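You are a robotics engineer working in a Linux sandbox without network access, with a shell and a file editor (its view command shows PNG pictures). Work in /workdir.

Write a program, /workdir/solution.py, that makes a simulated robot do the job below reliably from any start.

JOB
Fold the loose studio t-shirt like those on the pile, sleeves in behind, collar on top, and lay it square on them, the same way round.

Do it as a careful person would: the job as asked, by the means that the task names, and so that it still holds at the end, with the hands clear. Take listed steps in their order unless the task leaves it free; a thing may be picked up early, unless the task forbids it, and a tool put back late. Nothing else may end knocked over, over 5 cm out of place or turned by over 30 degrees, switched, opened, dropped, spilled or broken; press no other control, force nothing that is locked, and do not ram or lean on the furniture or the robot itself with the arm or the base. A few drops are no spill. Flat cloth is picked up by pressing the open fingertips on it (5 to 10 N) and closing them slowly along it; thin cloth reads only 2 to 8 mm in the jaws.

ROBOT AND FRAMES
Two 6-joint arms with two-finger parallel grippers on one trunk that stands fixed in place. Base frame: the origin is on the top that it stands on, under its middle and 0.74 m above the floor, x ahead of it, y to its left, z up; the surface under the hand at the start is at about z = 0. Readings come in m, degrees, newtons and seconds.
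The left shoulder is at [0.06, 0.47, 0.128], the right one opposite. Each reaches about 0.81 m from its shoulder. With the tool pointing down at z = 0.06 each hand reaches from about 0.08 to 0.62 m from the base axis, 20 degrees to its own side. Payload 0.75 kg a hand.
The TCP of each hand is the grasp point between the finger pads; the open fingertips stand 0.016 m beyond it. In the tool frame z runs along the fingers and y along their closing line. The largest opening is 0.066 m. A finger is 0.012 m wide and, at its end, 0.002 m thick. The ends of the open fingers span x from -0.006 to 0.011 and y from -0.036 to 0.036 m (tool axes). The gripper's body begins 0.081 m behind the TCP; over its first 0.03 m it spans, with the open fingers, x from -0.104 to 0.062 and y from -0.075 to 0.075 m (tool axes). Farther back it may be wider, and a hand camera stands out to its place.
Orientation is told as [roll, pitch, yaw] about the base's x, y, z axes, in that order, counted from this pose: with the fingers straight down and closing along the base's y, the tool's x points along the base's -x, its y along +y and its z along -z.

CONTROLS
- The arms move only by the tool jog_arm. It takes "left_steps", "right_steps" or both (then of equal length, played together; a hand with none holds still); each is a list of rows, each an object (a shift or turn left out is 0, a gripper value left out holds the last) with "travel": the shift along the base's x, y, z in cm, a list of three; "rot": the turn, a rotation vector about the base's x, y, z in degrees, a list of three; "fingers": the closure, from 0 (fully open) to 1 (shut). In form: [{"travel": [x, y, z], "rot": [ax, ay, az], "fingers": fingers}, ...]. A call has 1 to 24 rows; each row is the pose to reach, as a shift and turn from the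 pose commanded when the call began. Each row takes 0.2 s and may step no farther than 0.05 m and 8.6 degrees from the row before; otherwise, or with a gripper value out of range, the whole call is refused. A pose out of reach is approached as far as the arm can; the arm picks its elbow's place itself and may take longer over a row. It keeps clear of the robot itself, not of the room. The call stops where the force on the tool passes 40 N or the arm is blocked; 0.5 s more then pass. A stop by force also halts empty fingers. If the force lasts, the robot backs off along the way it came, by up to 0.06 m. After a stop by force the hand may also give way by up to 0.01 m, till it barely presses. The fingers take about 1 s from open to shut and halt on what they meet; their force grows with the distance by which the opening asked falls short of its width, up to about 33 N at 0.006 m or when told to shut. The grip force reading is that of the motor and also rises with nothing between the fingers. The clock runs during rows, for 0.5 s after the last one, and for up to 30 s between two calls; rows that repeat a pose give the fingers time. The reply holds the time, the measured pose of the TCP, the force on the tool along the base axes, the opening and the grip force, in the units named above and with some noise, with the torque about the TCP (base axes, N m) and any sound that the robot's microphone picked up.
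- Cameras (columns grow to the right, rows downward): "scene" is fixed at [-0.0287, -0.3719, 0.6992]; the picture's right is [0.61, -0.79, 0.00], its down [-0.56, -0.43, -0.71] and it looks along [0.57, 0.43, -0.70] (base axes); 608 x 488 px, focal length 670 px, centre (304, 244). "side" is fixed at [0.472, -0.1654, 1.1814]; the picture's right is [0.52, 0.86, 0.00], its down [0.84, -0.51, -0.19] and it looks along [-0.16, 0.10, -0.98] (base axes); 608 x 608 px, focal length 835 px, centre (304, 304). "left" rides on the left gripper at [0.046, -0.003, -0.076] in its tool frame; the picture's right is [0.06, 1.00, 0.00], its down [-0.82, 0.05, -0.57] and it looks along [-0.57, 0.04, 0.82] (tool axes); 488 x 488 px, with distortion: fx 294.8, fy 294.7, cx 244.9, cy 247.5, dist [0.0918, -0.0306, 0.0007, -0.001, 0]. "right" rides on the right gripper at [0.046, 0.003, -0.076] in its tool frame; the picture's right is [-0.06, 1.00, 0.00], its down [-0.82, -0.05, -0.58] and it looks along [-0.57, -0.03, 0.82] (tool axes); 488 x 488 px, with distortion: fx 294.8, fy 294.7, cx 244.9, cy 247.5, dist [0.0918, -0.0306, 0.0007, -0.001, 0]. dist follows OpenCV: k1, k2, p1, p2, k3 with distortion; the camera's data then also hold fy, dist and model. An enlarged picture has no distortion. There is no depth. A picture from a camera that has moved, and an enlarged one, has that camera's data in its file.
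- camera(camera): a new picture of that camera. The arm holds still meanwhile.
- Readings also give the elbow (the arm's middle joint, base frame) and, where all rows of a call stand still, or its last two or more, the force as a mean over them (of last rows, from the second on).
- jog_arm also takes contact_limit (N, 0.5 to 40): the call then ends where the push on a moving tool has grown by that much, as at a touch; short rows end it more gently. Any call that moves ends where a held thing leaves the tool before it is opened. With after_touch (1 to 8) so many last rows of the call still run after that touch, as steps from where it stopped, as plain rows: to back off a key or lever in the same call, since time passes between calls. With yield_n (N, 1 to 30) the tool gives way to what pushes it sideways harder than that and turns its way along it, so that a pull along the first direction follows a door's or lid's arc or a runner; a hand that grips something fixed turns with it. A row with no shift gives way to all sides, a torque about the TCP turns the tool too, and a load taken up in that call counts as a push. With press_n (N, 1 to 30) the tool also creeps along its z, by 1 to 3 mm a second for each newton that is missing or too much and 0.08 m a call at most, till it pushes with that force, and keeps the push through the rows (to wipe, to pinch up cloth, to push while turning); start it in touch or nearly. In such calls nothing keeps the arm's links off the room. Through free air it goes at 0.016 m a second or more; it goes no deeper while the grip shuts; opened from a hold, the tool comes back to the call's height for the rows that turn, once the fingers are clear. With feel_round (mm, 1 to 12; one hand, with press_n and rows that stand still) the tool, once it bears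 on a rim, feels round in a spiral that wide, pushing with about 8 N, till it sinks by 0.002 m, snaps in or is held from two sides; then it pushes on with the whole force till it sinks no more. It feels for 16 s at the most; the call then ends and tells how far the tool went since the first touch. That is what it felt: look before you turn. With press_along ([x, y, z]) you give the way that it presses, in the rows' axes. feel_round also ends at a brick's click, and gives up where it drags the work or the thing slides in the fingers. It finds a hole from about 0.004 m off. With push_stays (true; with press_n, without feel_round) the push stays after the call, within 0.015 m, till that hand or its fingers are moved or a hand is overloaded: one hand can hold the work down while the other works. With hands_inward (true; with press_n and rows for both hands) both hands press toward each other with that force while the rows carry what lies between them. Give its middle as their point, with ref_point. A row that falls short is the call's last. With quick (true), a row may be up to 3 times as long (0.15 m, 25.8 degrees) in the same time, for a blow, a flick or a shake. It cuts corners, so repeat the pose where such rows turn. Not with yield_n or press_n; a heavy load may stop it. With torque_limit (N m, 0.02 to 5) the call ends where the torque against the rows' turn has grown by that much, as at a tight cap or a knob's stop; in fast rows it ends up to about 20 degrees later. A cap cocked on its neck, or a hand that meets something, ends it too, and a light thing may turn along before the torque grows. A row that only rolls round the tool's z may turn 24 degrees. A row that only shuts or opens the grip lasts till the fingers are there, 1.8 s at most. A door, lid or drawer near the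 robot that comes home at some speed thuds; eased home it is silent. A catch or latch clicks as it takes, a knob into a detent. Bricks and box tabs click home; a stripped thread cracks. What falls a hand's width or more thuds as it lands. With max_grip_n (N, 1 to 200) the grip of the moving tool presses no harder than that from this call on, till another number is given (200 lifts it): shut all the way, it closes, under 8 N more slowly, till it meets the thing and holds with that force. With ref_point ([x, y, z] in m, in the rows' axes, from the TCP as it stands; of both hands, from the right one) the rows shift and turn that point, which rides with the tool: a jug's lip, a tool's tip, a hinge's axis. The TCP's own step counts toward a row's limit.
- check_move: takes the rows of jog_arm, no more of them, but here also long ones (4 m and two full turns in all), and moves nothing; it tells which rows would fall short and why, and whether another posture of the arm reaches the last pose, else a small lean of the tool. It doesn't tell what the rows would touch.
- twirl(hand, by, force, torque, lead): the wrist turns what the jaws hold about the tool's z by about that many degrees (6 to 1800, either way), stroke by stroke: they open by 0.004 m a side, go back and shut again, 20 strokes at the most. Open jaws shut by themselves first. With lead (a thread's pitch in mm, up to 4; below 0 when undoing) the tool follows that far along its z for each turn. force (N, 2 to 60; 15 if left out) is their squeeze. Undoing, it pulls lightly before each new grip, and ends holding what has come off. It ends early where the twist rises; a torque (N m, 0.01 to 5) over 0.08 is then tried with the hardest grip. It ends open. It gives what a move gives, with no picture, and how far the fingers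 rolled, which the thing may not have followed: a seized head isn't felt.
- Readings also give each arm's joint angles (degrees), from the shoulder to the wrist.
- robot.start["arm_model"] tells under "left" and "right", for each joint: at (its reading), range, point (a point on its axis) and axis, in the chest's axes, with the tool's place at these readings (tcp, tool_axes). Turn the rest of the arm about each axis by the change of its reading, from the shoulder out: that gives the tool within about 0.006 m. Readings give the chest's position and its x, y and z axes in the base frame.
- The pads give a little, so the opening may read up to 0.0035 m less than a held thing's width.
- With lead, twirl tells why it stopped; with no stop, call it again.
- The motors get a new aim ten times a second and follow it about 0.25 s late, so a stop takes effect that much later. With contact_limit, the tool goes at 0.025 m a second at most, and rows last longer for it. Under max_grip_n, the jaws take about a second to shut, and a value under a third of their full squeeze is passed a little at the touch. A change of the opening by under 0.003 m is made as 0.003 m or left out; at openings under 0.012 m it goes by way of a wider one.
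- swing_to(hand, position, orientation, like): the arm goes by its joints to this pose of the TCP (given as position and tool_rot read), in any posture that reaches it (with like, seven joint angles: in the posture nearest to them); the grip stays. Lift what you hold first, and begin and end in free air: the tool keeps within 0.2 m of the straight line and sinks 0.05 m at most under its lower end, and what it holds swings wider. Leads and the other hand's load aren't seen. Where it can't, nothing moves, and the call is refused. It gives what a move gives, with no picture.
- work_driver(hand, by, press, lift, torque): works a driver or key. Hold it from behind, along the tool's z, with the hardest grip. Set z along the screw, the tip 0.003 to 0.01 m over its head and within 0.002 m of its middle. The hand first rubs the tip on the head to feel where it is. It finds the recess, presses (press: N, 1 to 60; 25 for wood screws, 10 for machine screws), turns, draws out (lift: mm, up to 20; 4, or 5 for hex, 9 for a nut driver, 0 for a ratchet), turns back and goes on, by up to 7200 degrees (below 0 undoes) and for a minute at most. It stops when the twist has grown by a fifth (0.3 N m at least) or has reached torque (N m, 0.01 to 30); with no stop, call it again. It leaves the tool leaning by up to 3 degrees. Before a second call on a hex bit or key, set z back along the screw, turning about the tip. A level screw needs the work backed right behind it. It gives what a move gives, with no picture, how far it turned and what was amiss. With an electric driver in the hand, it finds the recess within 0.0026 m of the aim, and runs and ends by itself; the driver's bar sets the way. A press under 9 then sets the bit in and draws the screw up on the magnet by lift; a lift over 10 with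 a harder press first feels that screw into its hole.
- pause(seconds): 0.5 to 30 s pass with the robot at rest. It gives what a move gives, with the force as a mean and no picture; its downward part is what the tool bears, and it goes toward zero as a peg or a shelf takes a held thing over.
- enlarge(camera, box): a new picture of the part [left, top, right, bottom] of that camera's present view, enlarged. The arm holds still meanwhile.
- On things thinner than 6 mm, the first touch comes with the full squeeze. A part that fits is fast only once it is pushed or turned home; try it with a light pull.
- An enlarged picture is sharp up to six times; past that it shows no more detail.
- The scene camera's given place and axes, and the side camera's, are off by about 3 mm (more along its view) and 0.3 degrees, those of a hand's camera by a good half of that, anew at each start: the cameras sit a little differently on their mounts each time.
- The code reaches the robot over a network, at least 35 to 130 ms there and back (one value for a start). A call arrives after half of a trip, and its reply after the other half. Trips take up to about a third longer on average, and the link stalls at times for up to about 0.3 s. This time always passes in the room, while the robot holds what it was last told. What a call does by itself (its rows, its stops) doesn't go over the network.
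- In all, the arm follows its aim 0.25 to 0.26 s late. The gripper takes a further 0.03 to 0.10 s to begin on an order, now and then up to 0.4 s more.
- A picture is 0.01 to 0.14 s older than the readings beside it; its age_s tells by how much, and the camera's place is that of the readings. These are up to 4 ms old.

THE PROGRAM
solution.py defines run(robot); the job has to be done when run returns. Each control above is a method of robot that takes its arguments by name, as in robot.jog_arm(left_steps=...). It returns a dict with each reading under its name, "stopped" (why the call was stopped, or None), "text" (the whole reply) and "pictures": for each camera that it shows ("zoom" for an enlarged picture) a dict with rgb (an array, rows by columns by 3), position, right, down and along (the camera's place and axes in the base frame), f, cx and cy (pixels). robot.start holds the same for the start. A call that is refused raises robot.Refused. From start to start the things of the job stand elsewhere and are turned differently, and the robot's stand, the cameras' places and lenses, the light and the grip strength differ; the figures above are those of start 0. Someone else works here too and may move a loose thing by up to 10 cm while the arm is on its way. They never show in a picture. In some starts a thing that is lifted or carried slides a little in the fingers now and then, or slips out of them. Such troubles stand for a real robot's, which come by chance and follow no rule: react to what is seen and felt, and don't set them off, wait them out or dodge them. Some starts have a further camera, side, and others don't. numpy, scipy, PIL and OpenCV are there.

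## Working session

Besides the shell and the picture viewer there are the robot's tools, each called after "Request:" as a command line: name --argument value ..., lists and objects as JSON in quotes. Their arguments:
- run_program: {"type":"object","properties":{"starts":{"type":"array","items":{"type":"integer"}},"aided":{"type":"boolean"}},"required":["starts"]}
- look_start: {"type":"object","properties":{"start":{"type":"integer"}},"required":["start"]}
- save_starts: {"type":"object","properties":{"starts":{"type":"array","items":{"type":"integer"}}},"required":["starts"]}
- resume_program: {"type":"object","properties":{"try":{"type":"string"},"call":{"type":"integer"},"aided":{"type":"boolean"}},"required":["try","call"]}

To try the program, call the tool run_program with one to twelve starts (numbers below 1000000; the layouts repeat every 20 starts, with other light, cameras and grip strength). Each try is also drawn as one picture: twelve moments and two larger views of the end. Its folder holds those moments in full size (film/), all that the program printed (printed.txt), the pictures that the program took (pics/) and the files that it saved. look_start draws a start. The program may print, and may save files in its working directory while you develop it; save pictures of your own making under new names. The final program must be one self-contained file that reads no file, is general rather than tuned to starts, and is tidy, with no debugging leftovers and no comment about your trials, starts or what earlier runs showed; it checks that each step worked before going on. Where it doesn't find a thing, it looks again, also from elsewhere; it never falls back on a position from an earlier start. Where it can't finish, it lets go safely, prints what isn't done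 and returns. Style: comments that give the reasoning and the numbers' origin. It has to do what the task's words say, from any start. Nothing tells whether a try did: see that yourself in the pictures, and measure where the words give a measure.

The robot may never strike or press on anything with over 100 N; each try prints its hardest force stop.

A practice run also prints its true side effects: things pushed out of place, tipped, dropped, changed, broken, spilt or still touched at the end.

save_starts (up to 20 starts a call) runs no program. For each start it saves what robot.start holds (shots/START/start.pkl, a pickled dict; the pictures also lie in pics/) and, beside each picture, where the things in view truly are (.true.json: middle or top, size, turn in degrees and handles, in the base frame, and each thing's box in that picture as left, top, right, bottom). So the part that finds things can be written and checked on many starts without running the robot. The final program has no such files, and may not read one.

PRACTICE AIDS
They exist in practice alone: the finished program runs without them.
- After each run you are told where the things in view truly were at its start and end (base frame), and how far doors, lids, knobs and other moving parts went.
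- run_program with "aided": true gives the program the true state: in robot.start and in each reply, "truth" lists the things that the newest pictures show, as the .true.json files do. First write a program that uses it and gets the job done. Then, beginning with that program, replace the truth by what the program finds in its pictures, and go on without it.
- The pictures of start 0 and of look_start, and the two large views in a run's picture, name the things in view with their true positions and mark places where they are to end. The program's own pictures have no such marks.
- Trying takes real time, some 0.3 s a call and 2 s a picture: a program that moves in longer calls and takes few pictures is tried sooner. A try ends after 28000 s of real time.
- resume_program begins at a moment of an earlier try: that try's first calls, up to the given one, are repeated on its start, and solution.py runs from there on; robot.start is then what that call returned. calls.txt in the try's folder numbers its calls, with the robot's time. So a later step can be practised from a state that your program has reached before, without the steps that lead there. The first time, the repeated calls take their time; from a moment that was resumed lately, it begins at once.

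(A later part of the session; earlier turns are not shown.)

```bash
cd /workdir/dev && cat mk.sh && ./mk.sh h0.py m2.py p2.py j6.py && wc /workdir/solution.py && cat /workdir/solution.py | sed -n 1,420p
```

```text
#!/bin/bash
cd /workdir/dev; cat "$@" > /workdir/solution.py; python3 -m py_compile /workdir/solution.py && echo built; date
built
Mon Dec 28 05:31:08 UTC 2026
  932  6403 49699 /workdir/solution.py
"""Folds the loose t-shirt like those on the pile and lays it square on them.

The shirt lies face up and has to end face up, so every fold goes underneath:
1. Both hands pinch the left fold line and lift the shirt. Its right side, hanging lowest, is laid
   face down, the body is drawn back over it, and the left side is dragged under: a strip remains.
2. The strip is lifted by its middle and laid down with the collar half on top of the hem half.
3. The left hand tows this packet onto the pile, centres it if need be, and pats it flat.
Each step begins by finding the shirt in the shape that the step before must have left.

Lengths are in m and angles in degrees. A garment's "along" points to its collar, its "across" to the left of that.
"""
import cv2
import numpy as np
from scipy import ndimage, optimize
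from scipy.spatial.transform import Rotation

HANDS = ('left', 'right')
SIDE = {'left': 1, 'right': -1}
UP = np.array([0.0, 0.0, 1.0])


class Trouble(Exception):
    """A step went wrong; the text says how."""


class Again(Trouble):
    """A step went wrong in a way that another attempt may mend."""


# ---------------------------------------------------------------- geometry


def unit(a):
    return a / np.linalg.norm(a)


def axes(heading):
    """Level unit vectors along a heading (degrees from base x) and to its left."""
    c, s = np.cos(np.radians(heading)), np.sin(np.radians(heading))
    return np.array([c, s, 0.0]), np.array([-s, c, 0.0])


def heading_of(a):
    return np.degrees(np.arctan2(a[1], a[0]))


def wrap(angle):
    return (angle + 180) % 360 - 180


def turn(vector):
    """Rotation matrix of a rotation vector in degrees."""
    return cv2.Rodrigues(np.radians(np.asarray(vector, float)))[0]


def turn_between(a, b):
    """Rotation vector (degrees, base axes) that takes orientation a to b."""
    return Rotation.from_matrix(b @ a.T).as_rotvec(degrees=True)


FINGERS_DOWN = np.diag([-1.0, 1.0, -1.0])


def tool(heading, lean=0.0):
    """Tool that closes across the heading, its fingers leaning along it."""
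    return turn(-lean * axes(heading)[1]) @ turn(heading * UP) @ FINGERS_DOWN


def between(start, goal, step):
    """Even steps from start to goal ({hand: (position, rot)}), none over step (m) or a row's turn."""
    spins = {h: turn_between(start[h][1], goal[h][1]) for h in goal}
    count = max(max(np.linalg.norm(goal[h][0] - start[h][0]) / step, np.linalg.norm(spins[h]) / 8.3) for h in goal)
    count = max(1, int(np.ceil(count)))
    for k in np.arange(1, count + 1) / count:
        yield {h: (start[h][0] + k * (goal[h][0] - start[h][0]), turn(k * spins[h]) @ start[h][1]) for h in goal}


# -------------------------------------------------------------------- arms

TIP = 0.016        # fingertips beyond the TCP
OPEN = 0.066       # widest opening
EMPTY = 0.0012     # jaws that read less hold no cloth


class Arm:
    """Kinematics of one arm, and where its soft joints come to rest."""

    # Measured on this type of arm: a joint trails its command by so many degrees in the direction of
    # travel (friction), and sags by so many degrees for each metre of the levers named in trail().
    FRICTION = np.array([0.14, 1.07, 0.32, 0.2, 0.1, 0.0])
    SAG = (-5.2, 6.6, -1.2, 4.3)

    def __init__(self, model, chest):
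        self.joints = [j for j, a in enumerate(model['axis']) if np.any(a)]
        self.zero = np.array(model['at'])[self.joints]
        self.axis = [unit(np.array(model['axis'][j])) for j in self.joints]
        self.point = np.array(model['point'])[self.joints] + chest
        self.tcp = np.array(model['tcp']) + chest
        self.axes = np.array(model['tool_axes']).T
        self.shoulder, elbow, wrist = self.point[[1, 2, 4]]
        self.upper, self.fore, self.hand = (
            np.linalg.norm(d) for d in (elbow - self.shoulder, wrist - elbow, self.tcp - wrist))

    def chain(self, q):
        """TCP, tool axes and the joints' points and axes at joint angles q."""
        rot, shift, points, dirs = np.eye(3), np.zeros(3), [], []
        for axis, point, angle in zip(self.axis, self.point, q - self.zero):
            points.append(rot @ point + shift)
            dirs.append(rot @ axis)
            step = turn(axis * angle)
            shift, rot = rot @ (point - step @ point) + shift, rot @ step
        return rot @ self.tcp + shift, rot @ self.axes, np.array(points), np.array(dirs)

    def misread(self, q, bias):
        """(spin, shift) that take places on the hand as read to the true ones, the joints being off by bias."""
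        read, true = self.chain(q), self.chain(q + bias)
        spin = true[1] @ read[1].T
        return spin, true[0] - spin @ read[0]

    def follow(self, q, tcp, rot):
        """Joint angles for a pose near that of q (damped Newton steps)."""
        for _ in range(3):
            p, r, points, dirs = self.chain(q)
            jac = np.hstack([np.cross(dirs, p - points), dirs]).T
            miss = np.r_[tcp - p, np.radians(turn_between(r, rot))]
            q = q + np.degrees(np.linalg.solve(jac.T @ jac + 1e-4 * np.eye(6), jac.T @ miss))
        return q

    def trail(self, q, drift):
        """Command minus resting place of the TCP; drift is each joint's last direction (-1 to 1)."""
        p, _, points, dirs = self.chain(q)

        def lever(joint, load):
            return np.cross(load - points[joint], UP) @ dirs[joint]
        angles = self.FRICTION * drift
        angles[1] += self.SAG[0] * lever(1, points[2]) + self.SAG[1] * lever(1, points[4])
        angles[2] += self.SAG[2] * lever(2, points[4])
        angles[4] += self.SAG[3] * lever(4, p)
        return np.radians(angles) @ np.cross(dirs, p - points)

    def slack(self, tip, rot):
        """How far (about m) a fingertip pose lies inside the comfortable reach; below 0 it is outside."""
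        wrist = tip - (TIP + self.hand) * rot[:, 2] - self.shoulder
        dist, out = np.linalg.norm(wrist), np.hypot(*wrist[:2])
        spare = self.upper + self.fore - 0.026 - dist      # keep the elbow off its stretched pose
        if spare < -0.02 or dist < 0.1:
            return min(spare, dist - 0.2)
        rise = np.arctan2(wrist[2], out) + np.arccos(
            (self.upper ** 2 + dist ** 2 - self.fore ** 2) / (2 * self.upper * dist))
        elbow = self.upper * np.r_[np.cos(rise) * wrist[:2] / out, np.sin(rise)]
        bend = np.degrees(np.arccos(np.clip(unit(wrist - elbow) @ rot[:, 2], -1, 1)))
        # The wrist bends to 126 degrees and the upper arm sinks to about 10 above level. It must not
        # lean back past upright either: a wall may stand right behind the shoulder.
        return min(spare, (115 - bend) * 0.003, (np.degrees(rise) - 13) * 0.005, (92 - np.degrees(rise)) * 0.004)

    def eased(self, tip, rot):
        """rot, leaned from or toward the shoulder as little as the reach needs."""
        across = axes(heading_of(tip - self.shoulder))[1]
        tries = []
        for lean in sorted(range(-40, 71, 2), key=abs):
            tries.append(turn(-lean * across) @ rot)
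            if self.slack(tip, tries[-1]) >= 0:
                return tries[-1]
        return max(tries, key=lambda r: self.slack(tip, r))

    def grip(self, tip, heading):
        """(heading, lean) of a tool in reach of tip whose fingertips both meet the top, near (heading, 0)."""
        def cost(choice):
            rot = tool(*choice)
            slack = min(self.slack(tip + z * UP, rot) for z in (0, 0.03))
            wrist = tip - (TIP + self.hand) * rot[:, 2]
            cramped = max(0, 0.17 - np.hypot(*wrist[:2]))       # by the trunk
            sprawl = max(0, choice[1] - 32)                     # the forearm would come near the other hand
            return 2 * abs(choice[0] - heading) + abs(choice[1]) + 20 * sprawl + 1e4 * max(0, -slack) + 1e3 * cramped
        return min(((heading + s, l) for s in range(-60, 61, 5) for l in range(-12, 45, 4)), key=cost)

    def lookout(self, target, distance):
        """Fingertip pose from which the hand's camera sees target, as nearly from above as can be."""
        def pose(choice):
            heading = heading_of(target - self.shoulder) + choice[0]
            rot = tool(heading, choice[1])
            # The part of the picture that the fingers leave free lies about 16 degrees ahead of them.
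            sight = turn(-16 * axes(heading)[1]) @ rot[:, 2]
            return target - distance * sight - rot @ [0.046, 0, -0.076 - TIP], rot

        def cost(choice):
            tip, rot = pose(choice)
            trunk = min(np.hypot(*p[:2]) for p in (tip, tip + rot @ [0.06, 0, -0.12]))
            cramped = max(0, 0.005 - self.slack(tip, rot)) + max(0, 0.17 - trunk)
            return abs(choice[1] + 16) + 0.1 * abs(choice[0]) + 1e4 * cramped
        swings = np.sign(self.shoulder[1]) * np.arange(-30, 91, 15)      # toward the working heading, straight ahead
        return pose(min(((s, l) for s in swings for l in range(-25, 41, 5)), key=cost))


class Hands:
    """Moves the fingertips through given poses, making up for the joints' softness and bias."""

    def __init__(self, robot):
        self.robot, self.reading = robot, robot.start
        chest = np.array(robot.start['chest position'])
        self.arm = {h: Arm(robot.start['arm_model'][h], chest) for h in HANDS}
        self.bias = {h: np.zeros(6) for h in HANDS}        # true minus read joint angles
        self.sent = {h: self.read(h) for h in HANDS}       # the commanded pose
        self.drift = {h: np.zeros(6) for h in HANDS}
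        self.offset = {}                                   # what Arm.trail leaves unexplained
        self.holding = set()
        self.learn(HANDS)

    def read(self, hand):
        rot = Rotation.from_euler('xyz', self.reading[hand + '_tool_rot'], degrees=True).as_matrix()
        return np.array(self.reading[hand + '_position'], float), rot @ FINGERS_DOWN

    def angles(self, hand):
        return np.array(self.reading[hand + '_joint angles'], float)[self.arm[hand].joints]

    def width(self, hand):
        return self.reading[hand + '_grip_width']

    def pose(self, hand):
        """True place of the TCP, and the tool's axes as commanded."""
        spin, shift = self.arm[hand].misread(self.angles(hand), self.bias[hand])
        return spin @ self.read(hand)[0] + shift, spin @ self.sent[hand][1]

    def tip(self, hand):
        tcp, rot = self.pose(hand)
        return tcp + TIP * rot[:, 2], rot

    def learn(self, hands):
        for h in hands:
            self.offset[h] = self.sent[h][0] - self.read(h)[0] - self.arm[h].trail(self.angles(h), self.drift[h])

    def send(self, rows, **options):
        """Run rows, each {hand: (tcp, rot, opening or None)} as read. Gives how many of them ran."""
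        hands = list(rows[0])
        for first in range(0, len(rows), 24):
            part = rows[first:first + 24]
            steps = {h + '_steps': [
                {'travel': ((p - self.sent[h][0]) * 100).tolist(), 'rot': turn_between(self.sent[h][1], r).tolist(),
                 **({} if gap is None else {'fingers': float(np.clip(1 - gap / OPEN, 0, 1))})}
                for p, r, gap in (row[h] for row in part)] for h in hands}
            self.reading = self.robot.jog_arm(**steps, **options)
            if self.reading['stopped'] or 'out of reach' in self.reading['text']:
                self.sent.update({h: self.read(h) for h in hands})
                self.learn(hands)
                return first + int(np.argmin(
                    [sum(np.linalg.norm(row[h][0] - self.sent[h][0]) for h in hands) for row in part]))
            self.sent.update({h: part[-1][h][:2] for h in hands})
        return len(rows)

    def plan(self, ways, step, gap):
        """Rows through ways, and for each row the number of the way that it leads to."""
        now = {h: self.tip(h) for h in ways[0]}
        q = {h: self.arm[h].follow(self.angles(h), *self.pose(h)) for h in now}
        last = {h: self.sent[h] for h in now}
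        rows, leads_to = [], []
        for number, way in enumerate(ways):
            goal = {h: (tip, self.arm[h].eased(tip, rot)) for h, (tip, rot) in way.items()}
            for poses in between(now, goal, step):
                aim = {}
                for h, (tip, rot) in poses.items():
                    arm = self.arm[h]
                    r = arm.eased(tip, rot)
                    p = tip - TIP * r[:, 2]
                    before, q[h] = q[h], arm.follow(q[h], p, r)
                    self.drift[h] = np.clip(self.drift[h] + (q[h] - before) / 0.3, -1, 1)
                    spin, shift = arm.misread(q[h] - self.bias[h], self.bias[h])
                    aim[h] = (spin.T @ (p - shift) + arm.trail(q[h], self.drift[h]) + self.offset[h], spin.T @ r)
                for row in between(last, aim, 0.049):
                    rows.append({h: (*row[h], gap) for h in row})
                    leads_to.append(number)
                last = aim
            now = goal
        return rows, leads_to

    def move(self, *ways, step=0.03, gap=None, free=True):
        """Go through ways, each {hand: (fingertip, rot)}, in rows of about step (m).

        free says that the hands end in free air, so that their miss can be learned from.
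        """
        gently = {}
        for _ in range(3):
            rows, leads_to = self.plan(ways, step, gap)
            ran = self.send(rows, **gently)
            for h in self.holding:
                if self.width(h) < EMPTY:
                    raise Again(f'the cloth slipped from the {h} hand')
            if ran == len(rows):
                if free:
                    self.learn(ways[0])
                return
            if self.reading['stopped'] and 'left the tool' not in self.reading['stopped']:
                if gently:
                    raise Trouble('a hand met something')
                # The force is reckoned from the motors and may leap in free air, so feel the way on once, slowly.
                gently = dict(contact_limit=30)
            ways = ways[leads_to[ran]:]
            if len(ways) == 1 and all(np.linalg.norm(self.tip(h)[0] - p) < 0.012 for h, (p, _) in ways[0].items()):
                return
        raise Trouble('a pose is out of reach')

    def fingers(self, hands, *gaps, **options):
        self.send([{h: (*self.sent[h], gap) for h in hands} for gap in gaps], **options)

    def pinch(self, grips, gap):
        """From above grips, press the open fingertips on the cloth and close them along it."""
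        self.move({h: (p + 0.04 * UP, r) for h, (p, r) in grips.items()}, step=0.04, gap=gap)
        self.move({h: (p + 0.012 * UP, r) for h, (p, r) in grips.items()}, free=False)
        press = dict(press_n=8, press_along=[0, 0, -1])
        self.fingers(grips, *[gap] * 5, **press)
        self.fingers(grips, *np.arange(gap - 0.006, 0.012, -0.006), 0, **press)
        self.fingers(grips, 0)
        self.learn(grips)
        return min(self.width(h) for h in grips)

# ---------------------------------------------------------------- pictures


class Shape:
    """Outline of a garment, symmetric about its length.

    half: its left half as (along, across) in mm about its middle, the collar ahead;
    levels: heights (m) at which its edge runs; give: share by which its size may differ.
    """

    def __init__(self, half, levels, give):
        corners = np.vstack([half, (np.array(half) * [1, -1])[::-1]])
        self.size, self.levels, self.give = np.ptp(corners, axis=0) / 1000, levels, give
        mask = np.zeros((1000, 1000), np.uint8)
        cv2.fillPoly(mask, [np.round((corners[:, ::-1] + 500) * 16).astype(np.int32)], 1, shift=4)
        depth = ndimage.distance_transform_edt
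        self.field = np.where(mask, 1 - depth(mask), depth(1 - mask)) / 1000


# Measured in pictures from above. The strip is the flat shirt with its sides folded away.
COLLAR = [(187.5, 63.5), (199.5, 50), (191.5, 39.5), (185.5, 14.5), (185.5, 0)]
FLAT = Shape([(-199.5, 0), (-199.5, 150), (30.5, 151), (32.5, 155), (18.5, 187), (99.5, 238), (113.5, 221.5),
              (154.5, 144.5)] + COLLAR, [0.002], 0.003)
STRIP = Shape([(-199.5, 0), (-199.5, 83), (178, 83)] + COLLAR, [0.003, 0.012], 0.1)
FOLDED = [(-93, 0), (-91, 60), (-83, 80), (-70, 83), (64, 87), (76, 78), (93, 50), (91, 0)]
PACKET = Shape(FOLDED, [0.007, 0.02], 0.15)
PILE = Shape(FOLDED, [0.018, 0.028], 0.01)
PILE_TOP = 0.041   # two shirts of 0.02 m
STACK = Shape(FOLDED, PILE.levels + [PILE_TOP + z for z in PACKET.levels], 0.01)


class Piece:
    """A shape laid on the top: its middle, the heading of its collar, and its size."""

    def __init__(self, shape, values):
        self.shape, self.values = shape, np.array(values, float)
        x, y, self.heading, self.length, self.width = values
        self.centre = np.array([x, y, 0.0])
        self.along, self.across = axes(self.heading)

    def at(self, along, across, z=0.0):
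        return self.centre + along * self.along + across * self.across + z * UP

    def local(self, points):
        return (points - self.centre) @ np.array([self.along, self.across]).T

    def distance(self, points):
        """Of points from the outline; above 0 outside."""
        cells = self.local(points) * self.shape.size / [self.length, self.width] * 1000 + 500
        return ndimage.map_coordinates(self.shape.field, cells.T, order=1, mode='nearest')

    def passing(self, place, rays):
        """How far outside the piece rays from place pass."""
        return np.min([self.distance(meet(place, rays, z)) for z in self.shape.levels], 0)


def meet(place, rays, z):
    """Where rays from place meet the level z."""
    return place + rays * ((z - place[2]) / np.minimum(rays[:, 2:], -0.01))


class View:
    """One picture: what is cloth in it, and rays (camera axes) to the cloth's edge and to its printed dots."""

    def __init__(self, camera, picture, angles):
        self.camera, self.angles = camera, angles
        self.place = np.array(picture['position'], float)
        self.axes = np.array([picture[k] for k in ('right', 'down', 'along')], float).T
        self.lens = np.array([[picture['f'], 0, picture['cx'] - 0.5],
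                              [0, picture.get('fy', picture['f']), picture['cy'] - 0.5], [0, 0, 1]])
        self.dist = np.array(picture.get('dist', np.zeros(5)), float)
        smooth = cv2.GaussianBlur(picture['rgb'].astype(np.float32), (0, 0), 1.0)
        # White balance on the brightest third of the picture that is not cloth: the top and the walls.
        light = np.where(smooth[..., 2] > 1.35 * smooth[..., 0], 0, smooth.sum(2))
        colour = smooth / np.median(smooth[light >= np.percentile(light[light > 0], 60)], axis=0)
        red, blue = colour[..., 0], colour[..., 2]
        # Relative to that white the cloth has red 0.4 and blue 0.85; the robot stays under 0.4 in all.
        cloth = (blue - red > 0.16) & (blue > 1.35 * red)
        dark = (colour.max(2) < 0.42) & (blue - red < 0.1)
        hidden = ndimage.binary_dilation(dark, np.ones((9, 9)), border_value=1)
        patches = cv2.findContours(cloth.astype(np.uint8), cv2.RETR_EXTERNAL, cv2.CHAIN_APPROX_NONE)[0]
        patches = [c for c in patches if cv2.contourArea(c) > 150]
        filled = cv2.drawContours(np.zeros(cloth.shape, np.uint8), patches, -1, 1, -1)
        self.evidence = np.where(hidden, 0, 2.0 * filled - 1)      # 1 cloth, -1 bare, 0 not seen
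        edge = np.vstack([np.zeros((0, 2), int)] + [c[::6, 0] for c in patches])
        self.edge = self.rays(edge[~hidden[edge[:, 1], edge[:, 0]]])
        self.dots = self.rays(np.argwhere((filled > 0) & ~hidden & (red > blue) & (red > 0.5))[:, ::-1])

    def rays(self, pixels):
        flat = cv2.undistortPoints(pixels[:, None].astype(float), self.lens, self.dist)[:, 0] if len(pixels) else pixels
        return np.c_[flat, np.ones(len(flat))]

    def sample(self, points):
        """The evidence at points given in the camera's axes."""
        ahead = points[:, 2] > 0.7 * np.hypot(points[:, 0], points[:, 1])    # the lens model holds no wider
        values = np.zeros(len(points))
        if ahead.any():
            pixels = cv2.projectPoints(points[ahead], np.zeros(3), np.zeros(3), self.lens, self.dist)[0][:, 0]
            values[ahead] = ndimage.map_coordinates(self.evidence, pixels.T[::-1], order=0)
        return values


def grid(x_range, y_range, cell):
    x, y = np.meshgrid(np.arange(*x_range, cell), np.arange(*y_range, cell), indexing='ij')
    return np.stack([x, y, 0 * x], -1)
```

```bash
cd /workdir/dev && sed -n 420,700p /workdir/solution.py
```

```text
class Eyes:
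    """Finds garments in pictures, and from the flat shirt's outline how far off the cameras are."""

    # Spread of a camera's errors: turn (degrees) and shift (m) on its mount, then the joints' bias.
    FIXED = np.array([0.3] * 3 + [0.003] * 3)
    CARRIED = np.array([0.2] * 3 + [0.002] * 3 + [1.2, 1.2, 2.0, 3.5, 2.5, 3.5])
    PLAY = 0.4     # degrees by which a hand's camera differs from one posture to the next

    def __init__(self, robot, hands):
        self.robot, self.hands = robot, hands
        self.spread = {c: self.CARRIED if c in HANDS else self.FIXED for c in robot.start['pictures']}
        self.error = {c: 0 * s for c, s in self.spread.items()}
        self.fixed = [c for c in self.spread if c not in HANDS]
        self.rest = {h: hands.angles(h) for h in HANDS}

    def view(self, camera, reply):
        return View(camera, reply['pictures'][camera], self.hands.angles(camera) if camera in HANDS else None)

    def look(self, *cameras):
        return [self.view(c, self.robot.camera(camera=c)) for c in cameras]

    def stand(self, view, error=None):
        """True place and axes of a view's camera."""
        error = self.error[view.camera] if error is None else error
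        place, frame = view.place + view.axes @ error[3:6], view.axes @ turn(error[:3])
        if view.camera in HANDS:
            spin, shift = self.hands.arm[view.camera].misread(view.angles, error[6:])
            place, frame = spin @ place + shift, spin @ frame
        return place, frame

    def misses(self, view, pieces, error=None):
        """For each of the pieces, how far outside it the edge seen in a view runs."""
        place, frame = self.stand(view, error)
        return np.array([p.passing(place, view.edge @ frame.T) for p in pieces])

    def search(self, shape, views, headings, others=()):
        """The place that suits shape best anywhere on the top, or None if none shows a quarter of it."""
        cell, reach = 0.006, shape.size.max() * 0.6 + 0.03
        top = grid((-0.3, 1.0), (-0.8, 0.8), cell)
        points = top.reshape(-1, 3)
        seen = np.zeros(len(points))
        for view in views:
            place, frame = self.stand(view)
            seen += view.sample((points + shape.levels[-1] * UP - place) @ frame)
        for other in others:
            seen[other.distance(points) < 0.01] = 0
        seen = np.sign(seen).reshape(top.shape[:2]).astype(np.float32)
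        patch = grid((-reach, reach), (-reach, reach), cell)
        best, found = 0.25, None
        for heading in headings:
            # Cloth counts for it inside the outline, and against it in a rim of 0.025 m around.
            d = Piece(shape, [0, 0, heading, *shape.size]).distance(patch.reshape(-1, 3)).reshape(patch.shape[:2])
            weights = ((d < 0) * 1.0 - ((d >= 0) & (d < 0.025))).astype(np.float32)
            scores = cv2.matchTemplate(seen, weights, cv2.TM_CCORR) / np.abs(weights).sum()
            if scores.max() > best:
                corner = top[np.unravel_index(scores.argmax(), scores.shape)]
                best, found = scores.max(), Piece(shape, [*(corner[:2] + reach), heading, *shape.size])
        return found

    def fit(self, views, pieces, others=(), cameras=(), doubt=(0.05, 0.05, 20)):
        """pieces, moved so that they give the edges seen; the cameras named are set right too.

        Edges nearer to one of the others are left out. doubt is how far off the pieces' x, y and heading may be.
        """
        own = [self.misses(v, [*pieces, *others]).argmin(0) < len(pieces) for v in views]
        spread = [np.r_[doubt, p.shape.give * p.shape.size] for p in pieces]
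        spread += [self.spread[c] for c in cameras]
        spread += [np.full(2, self.PLAY if v.camera in HANDS else 0) for v in views]
        cuts = np.cumsum([len(s) for s in spread])

        def unpack(x):
            parts = iter(np.split(x * np.concatenate(spread), cuts))
            moved = [Piece(p.shape, p.values + next(parts)) for p in pieces]
            errors = {**self.error, **{c: next(parts) for c in cameras}}
            return moved, errors, [np.r_[errors[v.camera][:2] + next(parts), errors[v.camera][2:]] for v in views]

        def residuals(x, scale):
            moved, errors, per_view = unpack(x)
            d = np.concatenate([self.misses(v, moved, e).min(0)[mine] for v, e, mine in zip(views, per_view, own)])
            # The joints' biases largely cancel at the TCP, which is off by some 0.005 m only.
            tips = [self.hands.arm[h].chain(q + errors[h][6:])[0] - self.hands.arm[h].chain(q)[0]
                    for h, q in self.rest.items() if h in cameras]
            # An edge is good to about 0.003 m; what lies much farther off than scale is something else.
            return np.r_[d / np.sqrt(1 + (d / scale) ** 2) / 0.003, np.ravel(tips) / 0.005, x]
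        x = np.concatenate([np.zeros(5 * len(pieces))] + [self.error[c] / self.spread[c] for c in cameras]
                           + [np.zeros(2 * len(views))])
        for scale in (0.03, 0.008):
            # The unknowns are shifted from zero so that the solver's relative steps have a useful size.
            x = optimize.least_squares(lambda y: residuals(y - 100, scale), x + 100, diff_step=1e-4,
                                       ftol=1e-4, max_nfev=30).x - 100
        pieces, self.error, _ = unpack(x)
        self.hands.bias = {h: self.error[h][6:] for h in HANDS}
        return pieces

    def printed(self, views, piece):
        """Middle of the printed dots on piece, from its own middle (base axes), or None if none show."""
        points = []
        for view in views:
            place, frame = self.stand(view)
            points.append(meet(place, view.dots @ frame.T, piece.shape.levels[-1]))
        points = np.vstack(points)
        points = points[piece.distance(points) < 0]
        return points.mean(0) - piece.centre if len(points) > 10 else None

    def outline(self, views, piece, others=(), rim=0.06):
        """The edge seen within rim of piece, as (along, across) from its middle."""
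        points = []
        for view in views:
            place, frame = self.stand(view)
            d = self.misses(view, [piece, *others])
            rays = view.edge[(d.argmin(0) == 0) & (d[0] < rim)] @ frame.T
            # A ray grazes the piece at the level where it comes nearest to it.
            spots = np.array([meet(place, rays, z) for z in piece.shape.levels])
            points.append(spots[np.argmin([piece.distance(s) for s in spots], 0), np.arange(len(rays))])
        return piece.local(np.vstack(points))

    def aim(self, view, piece):
        """First guess at a wrist's bias: the one that lays the view's outline best on piece."""
        def cost(error):
            return np.minimum(np.abs(self.misses(view, [piece], error)), 0.04).sum()
        steps = range(-8, 9, 2)
        self.error[view.camera] = min((np.r_[np.zeros(9), a, b, c] for a in steps for b in steps for c in (-5, 0, 5)),
                                      key=cost)

    def agreement(self, views, piece, others=(), unseen=0):
        """Share of the outline seen around piece that runs within 0.012 m of it; unseen if too little shows."""
        d = np.hstack([self.misses(v, [piece, *others]) for v in views])
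        own = d[0][(d.argmin(0) == 0) & (d[0] < 0.1)]
        return np.mean(np.abs(own) < 0.012) if len(own) > 15 else unseen

    def find(self, shape, views, headings, others=()):
        piece = self.search(shape, views, headings, others)
        return piece and self.fit(views, [piece], others)[0]


# ----------------------------------------------------------------- the job

ANY_HEADING = range(-180, 180, 10)
ATTEMPTS = 4

# The folds are laid where both arms reach the whole length of the shirt, well short of the pile.
STRIP_PLACE = np.array([0.335, -0.075, 0.0])
PACKET_PLACE = np.array([0.335, -0.05, 0.0])
# An idle hand waits out of the other one's way and view.
PARK = {'left': (np.array([0.32, 0.24, 0.22]), tool(-45)), 'right': (np.array([0.3, -0.33, 0.22]), tool(40))}
# Looks at these places cover the part of the top on which the left hand can lay something down.
LEFT_ZONES = [np.array([x, y, 0.0]) for x, y in ((0.28, 0.24), (0.42, 0.24), (0.2, 0.2), (0.35, 0.4))]

# Where the hands pinch the flat shirt, as (along, across): by the hem and by the shoulder, just inside the left
# edge of a strip as wide as the pile. Jaws opened to PIN_GAP gather a pleat thick enough to carry the shirt.
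PINS = {'left': (-0.1835, 0.075), 'right': (0.1585, 0.069)}
PIN_GAP = 0.042
# The pins' way down from their highest point, as (across, up) from the strip's middle. In the first OUTWARD rows
# they go to the right, so that the hanging right side lands face down up to its fold line. In the others they come
# back on an arc about that line, which lays the body over it and drags the left side, hanging from the pins, under.
# The shoulder's arc is the higher one, since its sleeve has to trail instead of crumpling.
SWING = {
    'left': [(0.06, 0.297), (-0.034, 0.219), (-0.103, 0.164), (-0.147, 0.128), (-0.115, 0.122),
             (-0.069, 0.084), (-0.033, 0.047), (0.006, 0.032), (0.042, 0.026), (0.073, 0.016)],
    'right': [(0.06, 0.297), (-0.034, 0.218), (-0.096, 0.169), (-0.135, 0.139), (-0.104, 0.135),
              (-0.065, 0.114), (-0.03, 0.097), (0.003, 0.069), (0.032, 0.04), (0.057, 0.016)]}
OUTWARD = 4

INSET = 0.029      # wide open jaws this far inside an edge have one fingertip just beyond it: they take all layers
GATHER = 0.018     # closing there draws the rest of the packet this far toward the hand
PILE_HALF = np.array([0.0995, 0.09])       # half the flat shirt's length folded once; half the pile's width
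TOLERANCE = 0.025                          # of the edges of a neat stack


def edge_at(piece, outline, ahead, side):
    """How far to the left (side 1) or right (-1) of its middle the edge of piece runs, so far ahead."""
    near = (np.abs(outline[:, 0] - ahead) < 0.025) & (np.abs(outline[:, 1] - side * piece.width / 2) < 0.03)
    return np.median(outline[near, 1]) if near.any() else side * piece.width / 2


def shifted(way, shift):
    return {h: (tip + shift, rot) for h, (tip, rot) in way.items()}


class Job:
    def __init__(self, robot):
        self.hands = Hands(robot)
        self.eyes = Eyes(robot, self.hands)
        self.pile = None
        self.fold = None        # the partly folded shirt, as last seen or laid
        self.span = None        # the widest measure of the folded shirt
        self.taken = {}         # where the hands that are at the cloth took it

    # ---- looking

    def watch(self, hand, target, distance):
        """A view of target from that hand, the other one being parked."""
        way = {**PARK, hand: self.hands.arm[hand].lookout(target, distance)}
        self.hands.move(way, step=0.045, gap=OPEN)
        return self.eyes.look(hand)

    def find_shirt(self):
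        """The flat shirt. The fixed cameras place it; until the pile is known its outline also sets them all right."""
        eyes = self.eyes
        for attempt in range(ATTEMPTS):
            left = self.watch('left', STRIP_PLACE + [0.04 * attempt, 0, 0], 0.48)
            fixed = eyes.look(*eyes.fixed)
            known = [self.pile] if self.pile else []
            shirt = eyes.find(FLAT, fixed, ANY_HEADING, known) or eyes.find(FLAT, left, ANY_HEADING, known)
            if shirt is None:
                continue
            right = self.watch('right', shirt.centre, 0.5)
            views = left + right + fixed + eyes.look('left')
            if not known:
                for view in left + right:
                    eyes.aim(view, shirt)
            shirt, = eyes.fit(views, [shirt], known, cameras=() if known else list(eyes.spread))
            piles = [p for p in [eyes.search(PILE, views, ANY_HEADING, [shirt])] if p]
            if min(eyes.agreement(v, shirt, piles) for v in (left, right, views)) > 0.7:
                return shirt
        raise Trouble('no shirt was found lying flat')

    def find_pile(self, shirt):
        """Look down on the pile; the print lies at the end away from the collar."""
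        eyes = self.eyes
        targets = ([self.pile.centre] if self.pile else []) + LEFT_ZONES
        for _ in range(2 * len(LEFT_ZONES)):
            if not targets:
                break
            target = targets.pop(0)
            views = self.watch('left', target + PILE_TOP * UP, 0.38)
            pile = eyes.find(PILE, views, ANY_HEADING, [shirt])
            if pile is None:
                continue
            dots = eyes.printed(views, pile)
            if np.linalg.norm(pile.centre - target) > 0.04:
                targets.insert(0, pile.centre)
            elif dots is not None:
                # The bright dots lie mostly to one side: 25 degrees off the shirt's length.
                quarters = np.round(wrap(heading_of(-dots) - 25 - pile.heading) / 90)
                pile = Piece(PILE, [*pile.centre[:2], wrap(pile.heading + 90 * quarters), *PILE.size])
                self.pile, = eyes.fit(views, [pile], [shirt])
                if eyes.agreement(views, self.pile, [shirt]) > 0.75:
                    return
        raise Trouble('the pile was not found')

    def find_fold(self, distance):
        """The partly folded shirt and its outline. Finding it in its new shape shows that the fold worked."""
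        eyes, laid = self.eyes, self.fold
        for _ in range(ATTEMPTS):
            target = self.fold.centre
            # The errors of several views largely cancel in the fit; the outline is taken from the steepest.
            views = self.watch('left', target, distance) + eyes.look(*eyes.fixed)
            steep = self.watch('right', target, distance)
            piece = eyes.find(laid.shape, views + steep, laid.heading + np.arange(-40, 41, 10), [self.pile])
            if piece is None:
                continue
            self.fold = piece
            if np.linalg.norm(piece.centre - target) < 0.05 and eyes.agreement(steep, piece, [self.pile]) > 0.5:
                return piece, eyes.outline(steep, piece, [self.pile])
        raise Trouble('the shirt was not found in the shape that the last fold should have left')

    def stack_outline(self):
        """The outline of the pile with the shirt on it, from the pile's middle."""
        stack = Piece(STACK, self.pile.values)
        for distance in (0.43, 0.36, 0.5):
            views = self.watch('left', stack.at(0, 0, PILE_TOP), distance)
            outline = self.eyes.outline(views, stack, rim=0.15)
            if len(outline) > 30:
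                return outline
        raise Trouble('the pile was lost from sight')

    # ---- taking and letting go

    def take(self, grips, gap, least, pieces=()):
        """Pinch the cloth at grips and lift it a little, unless one of the pieces has been moved meanwhile.

        A pinch thinner than least has missed layers. Gives where the fingertips took the cloth.
        """
        hands = self.hands
        hands.move(shifted(grips, 0.075 * UP), step=0.04, gap=gap)
        views = self.eyes.look(*self.eyes.fixed) if pieces else []
        for piece in pieces:
            others = [p for p in (*pieces, self.pile) if p is not piece]
```

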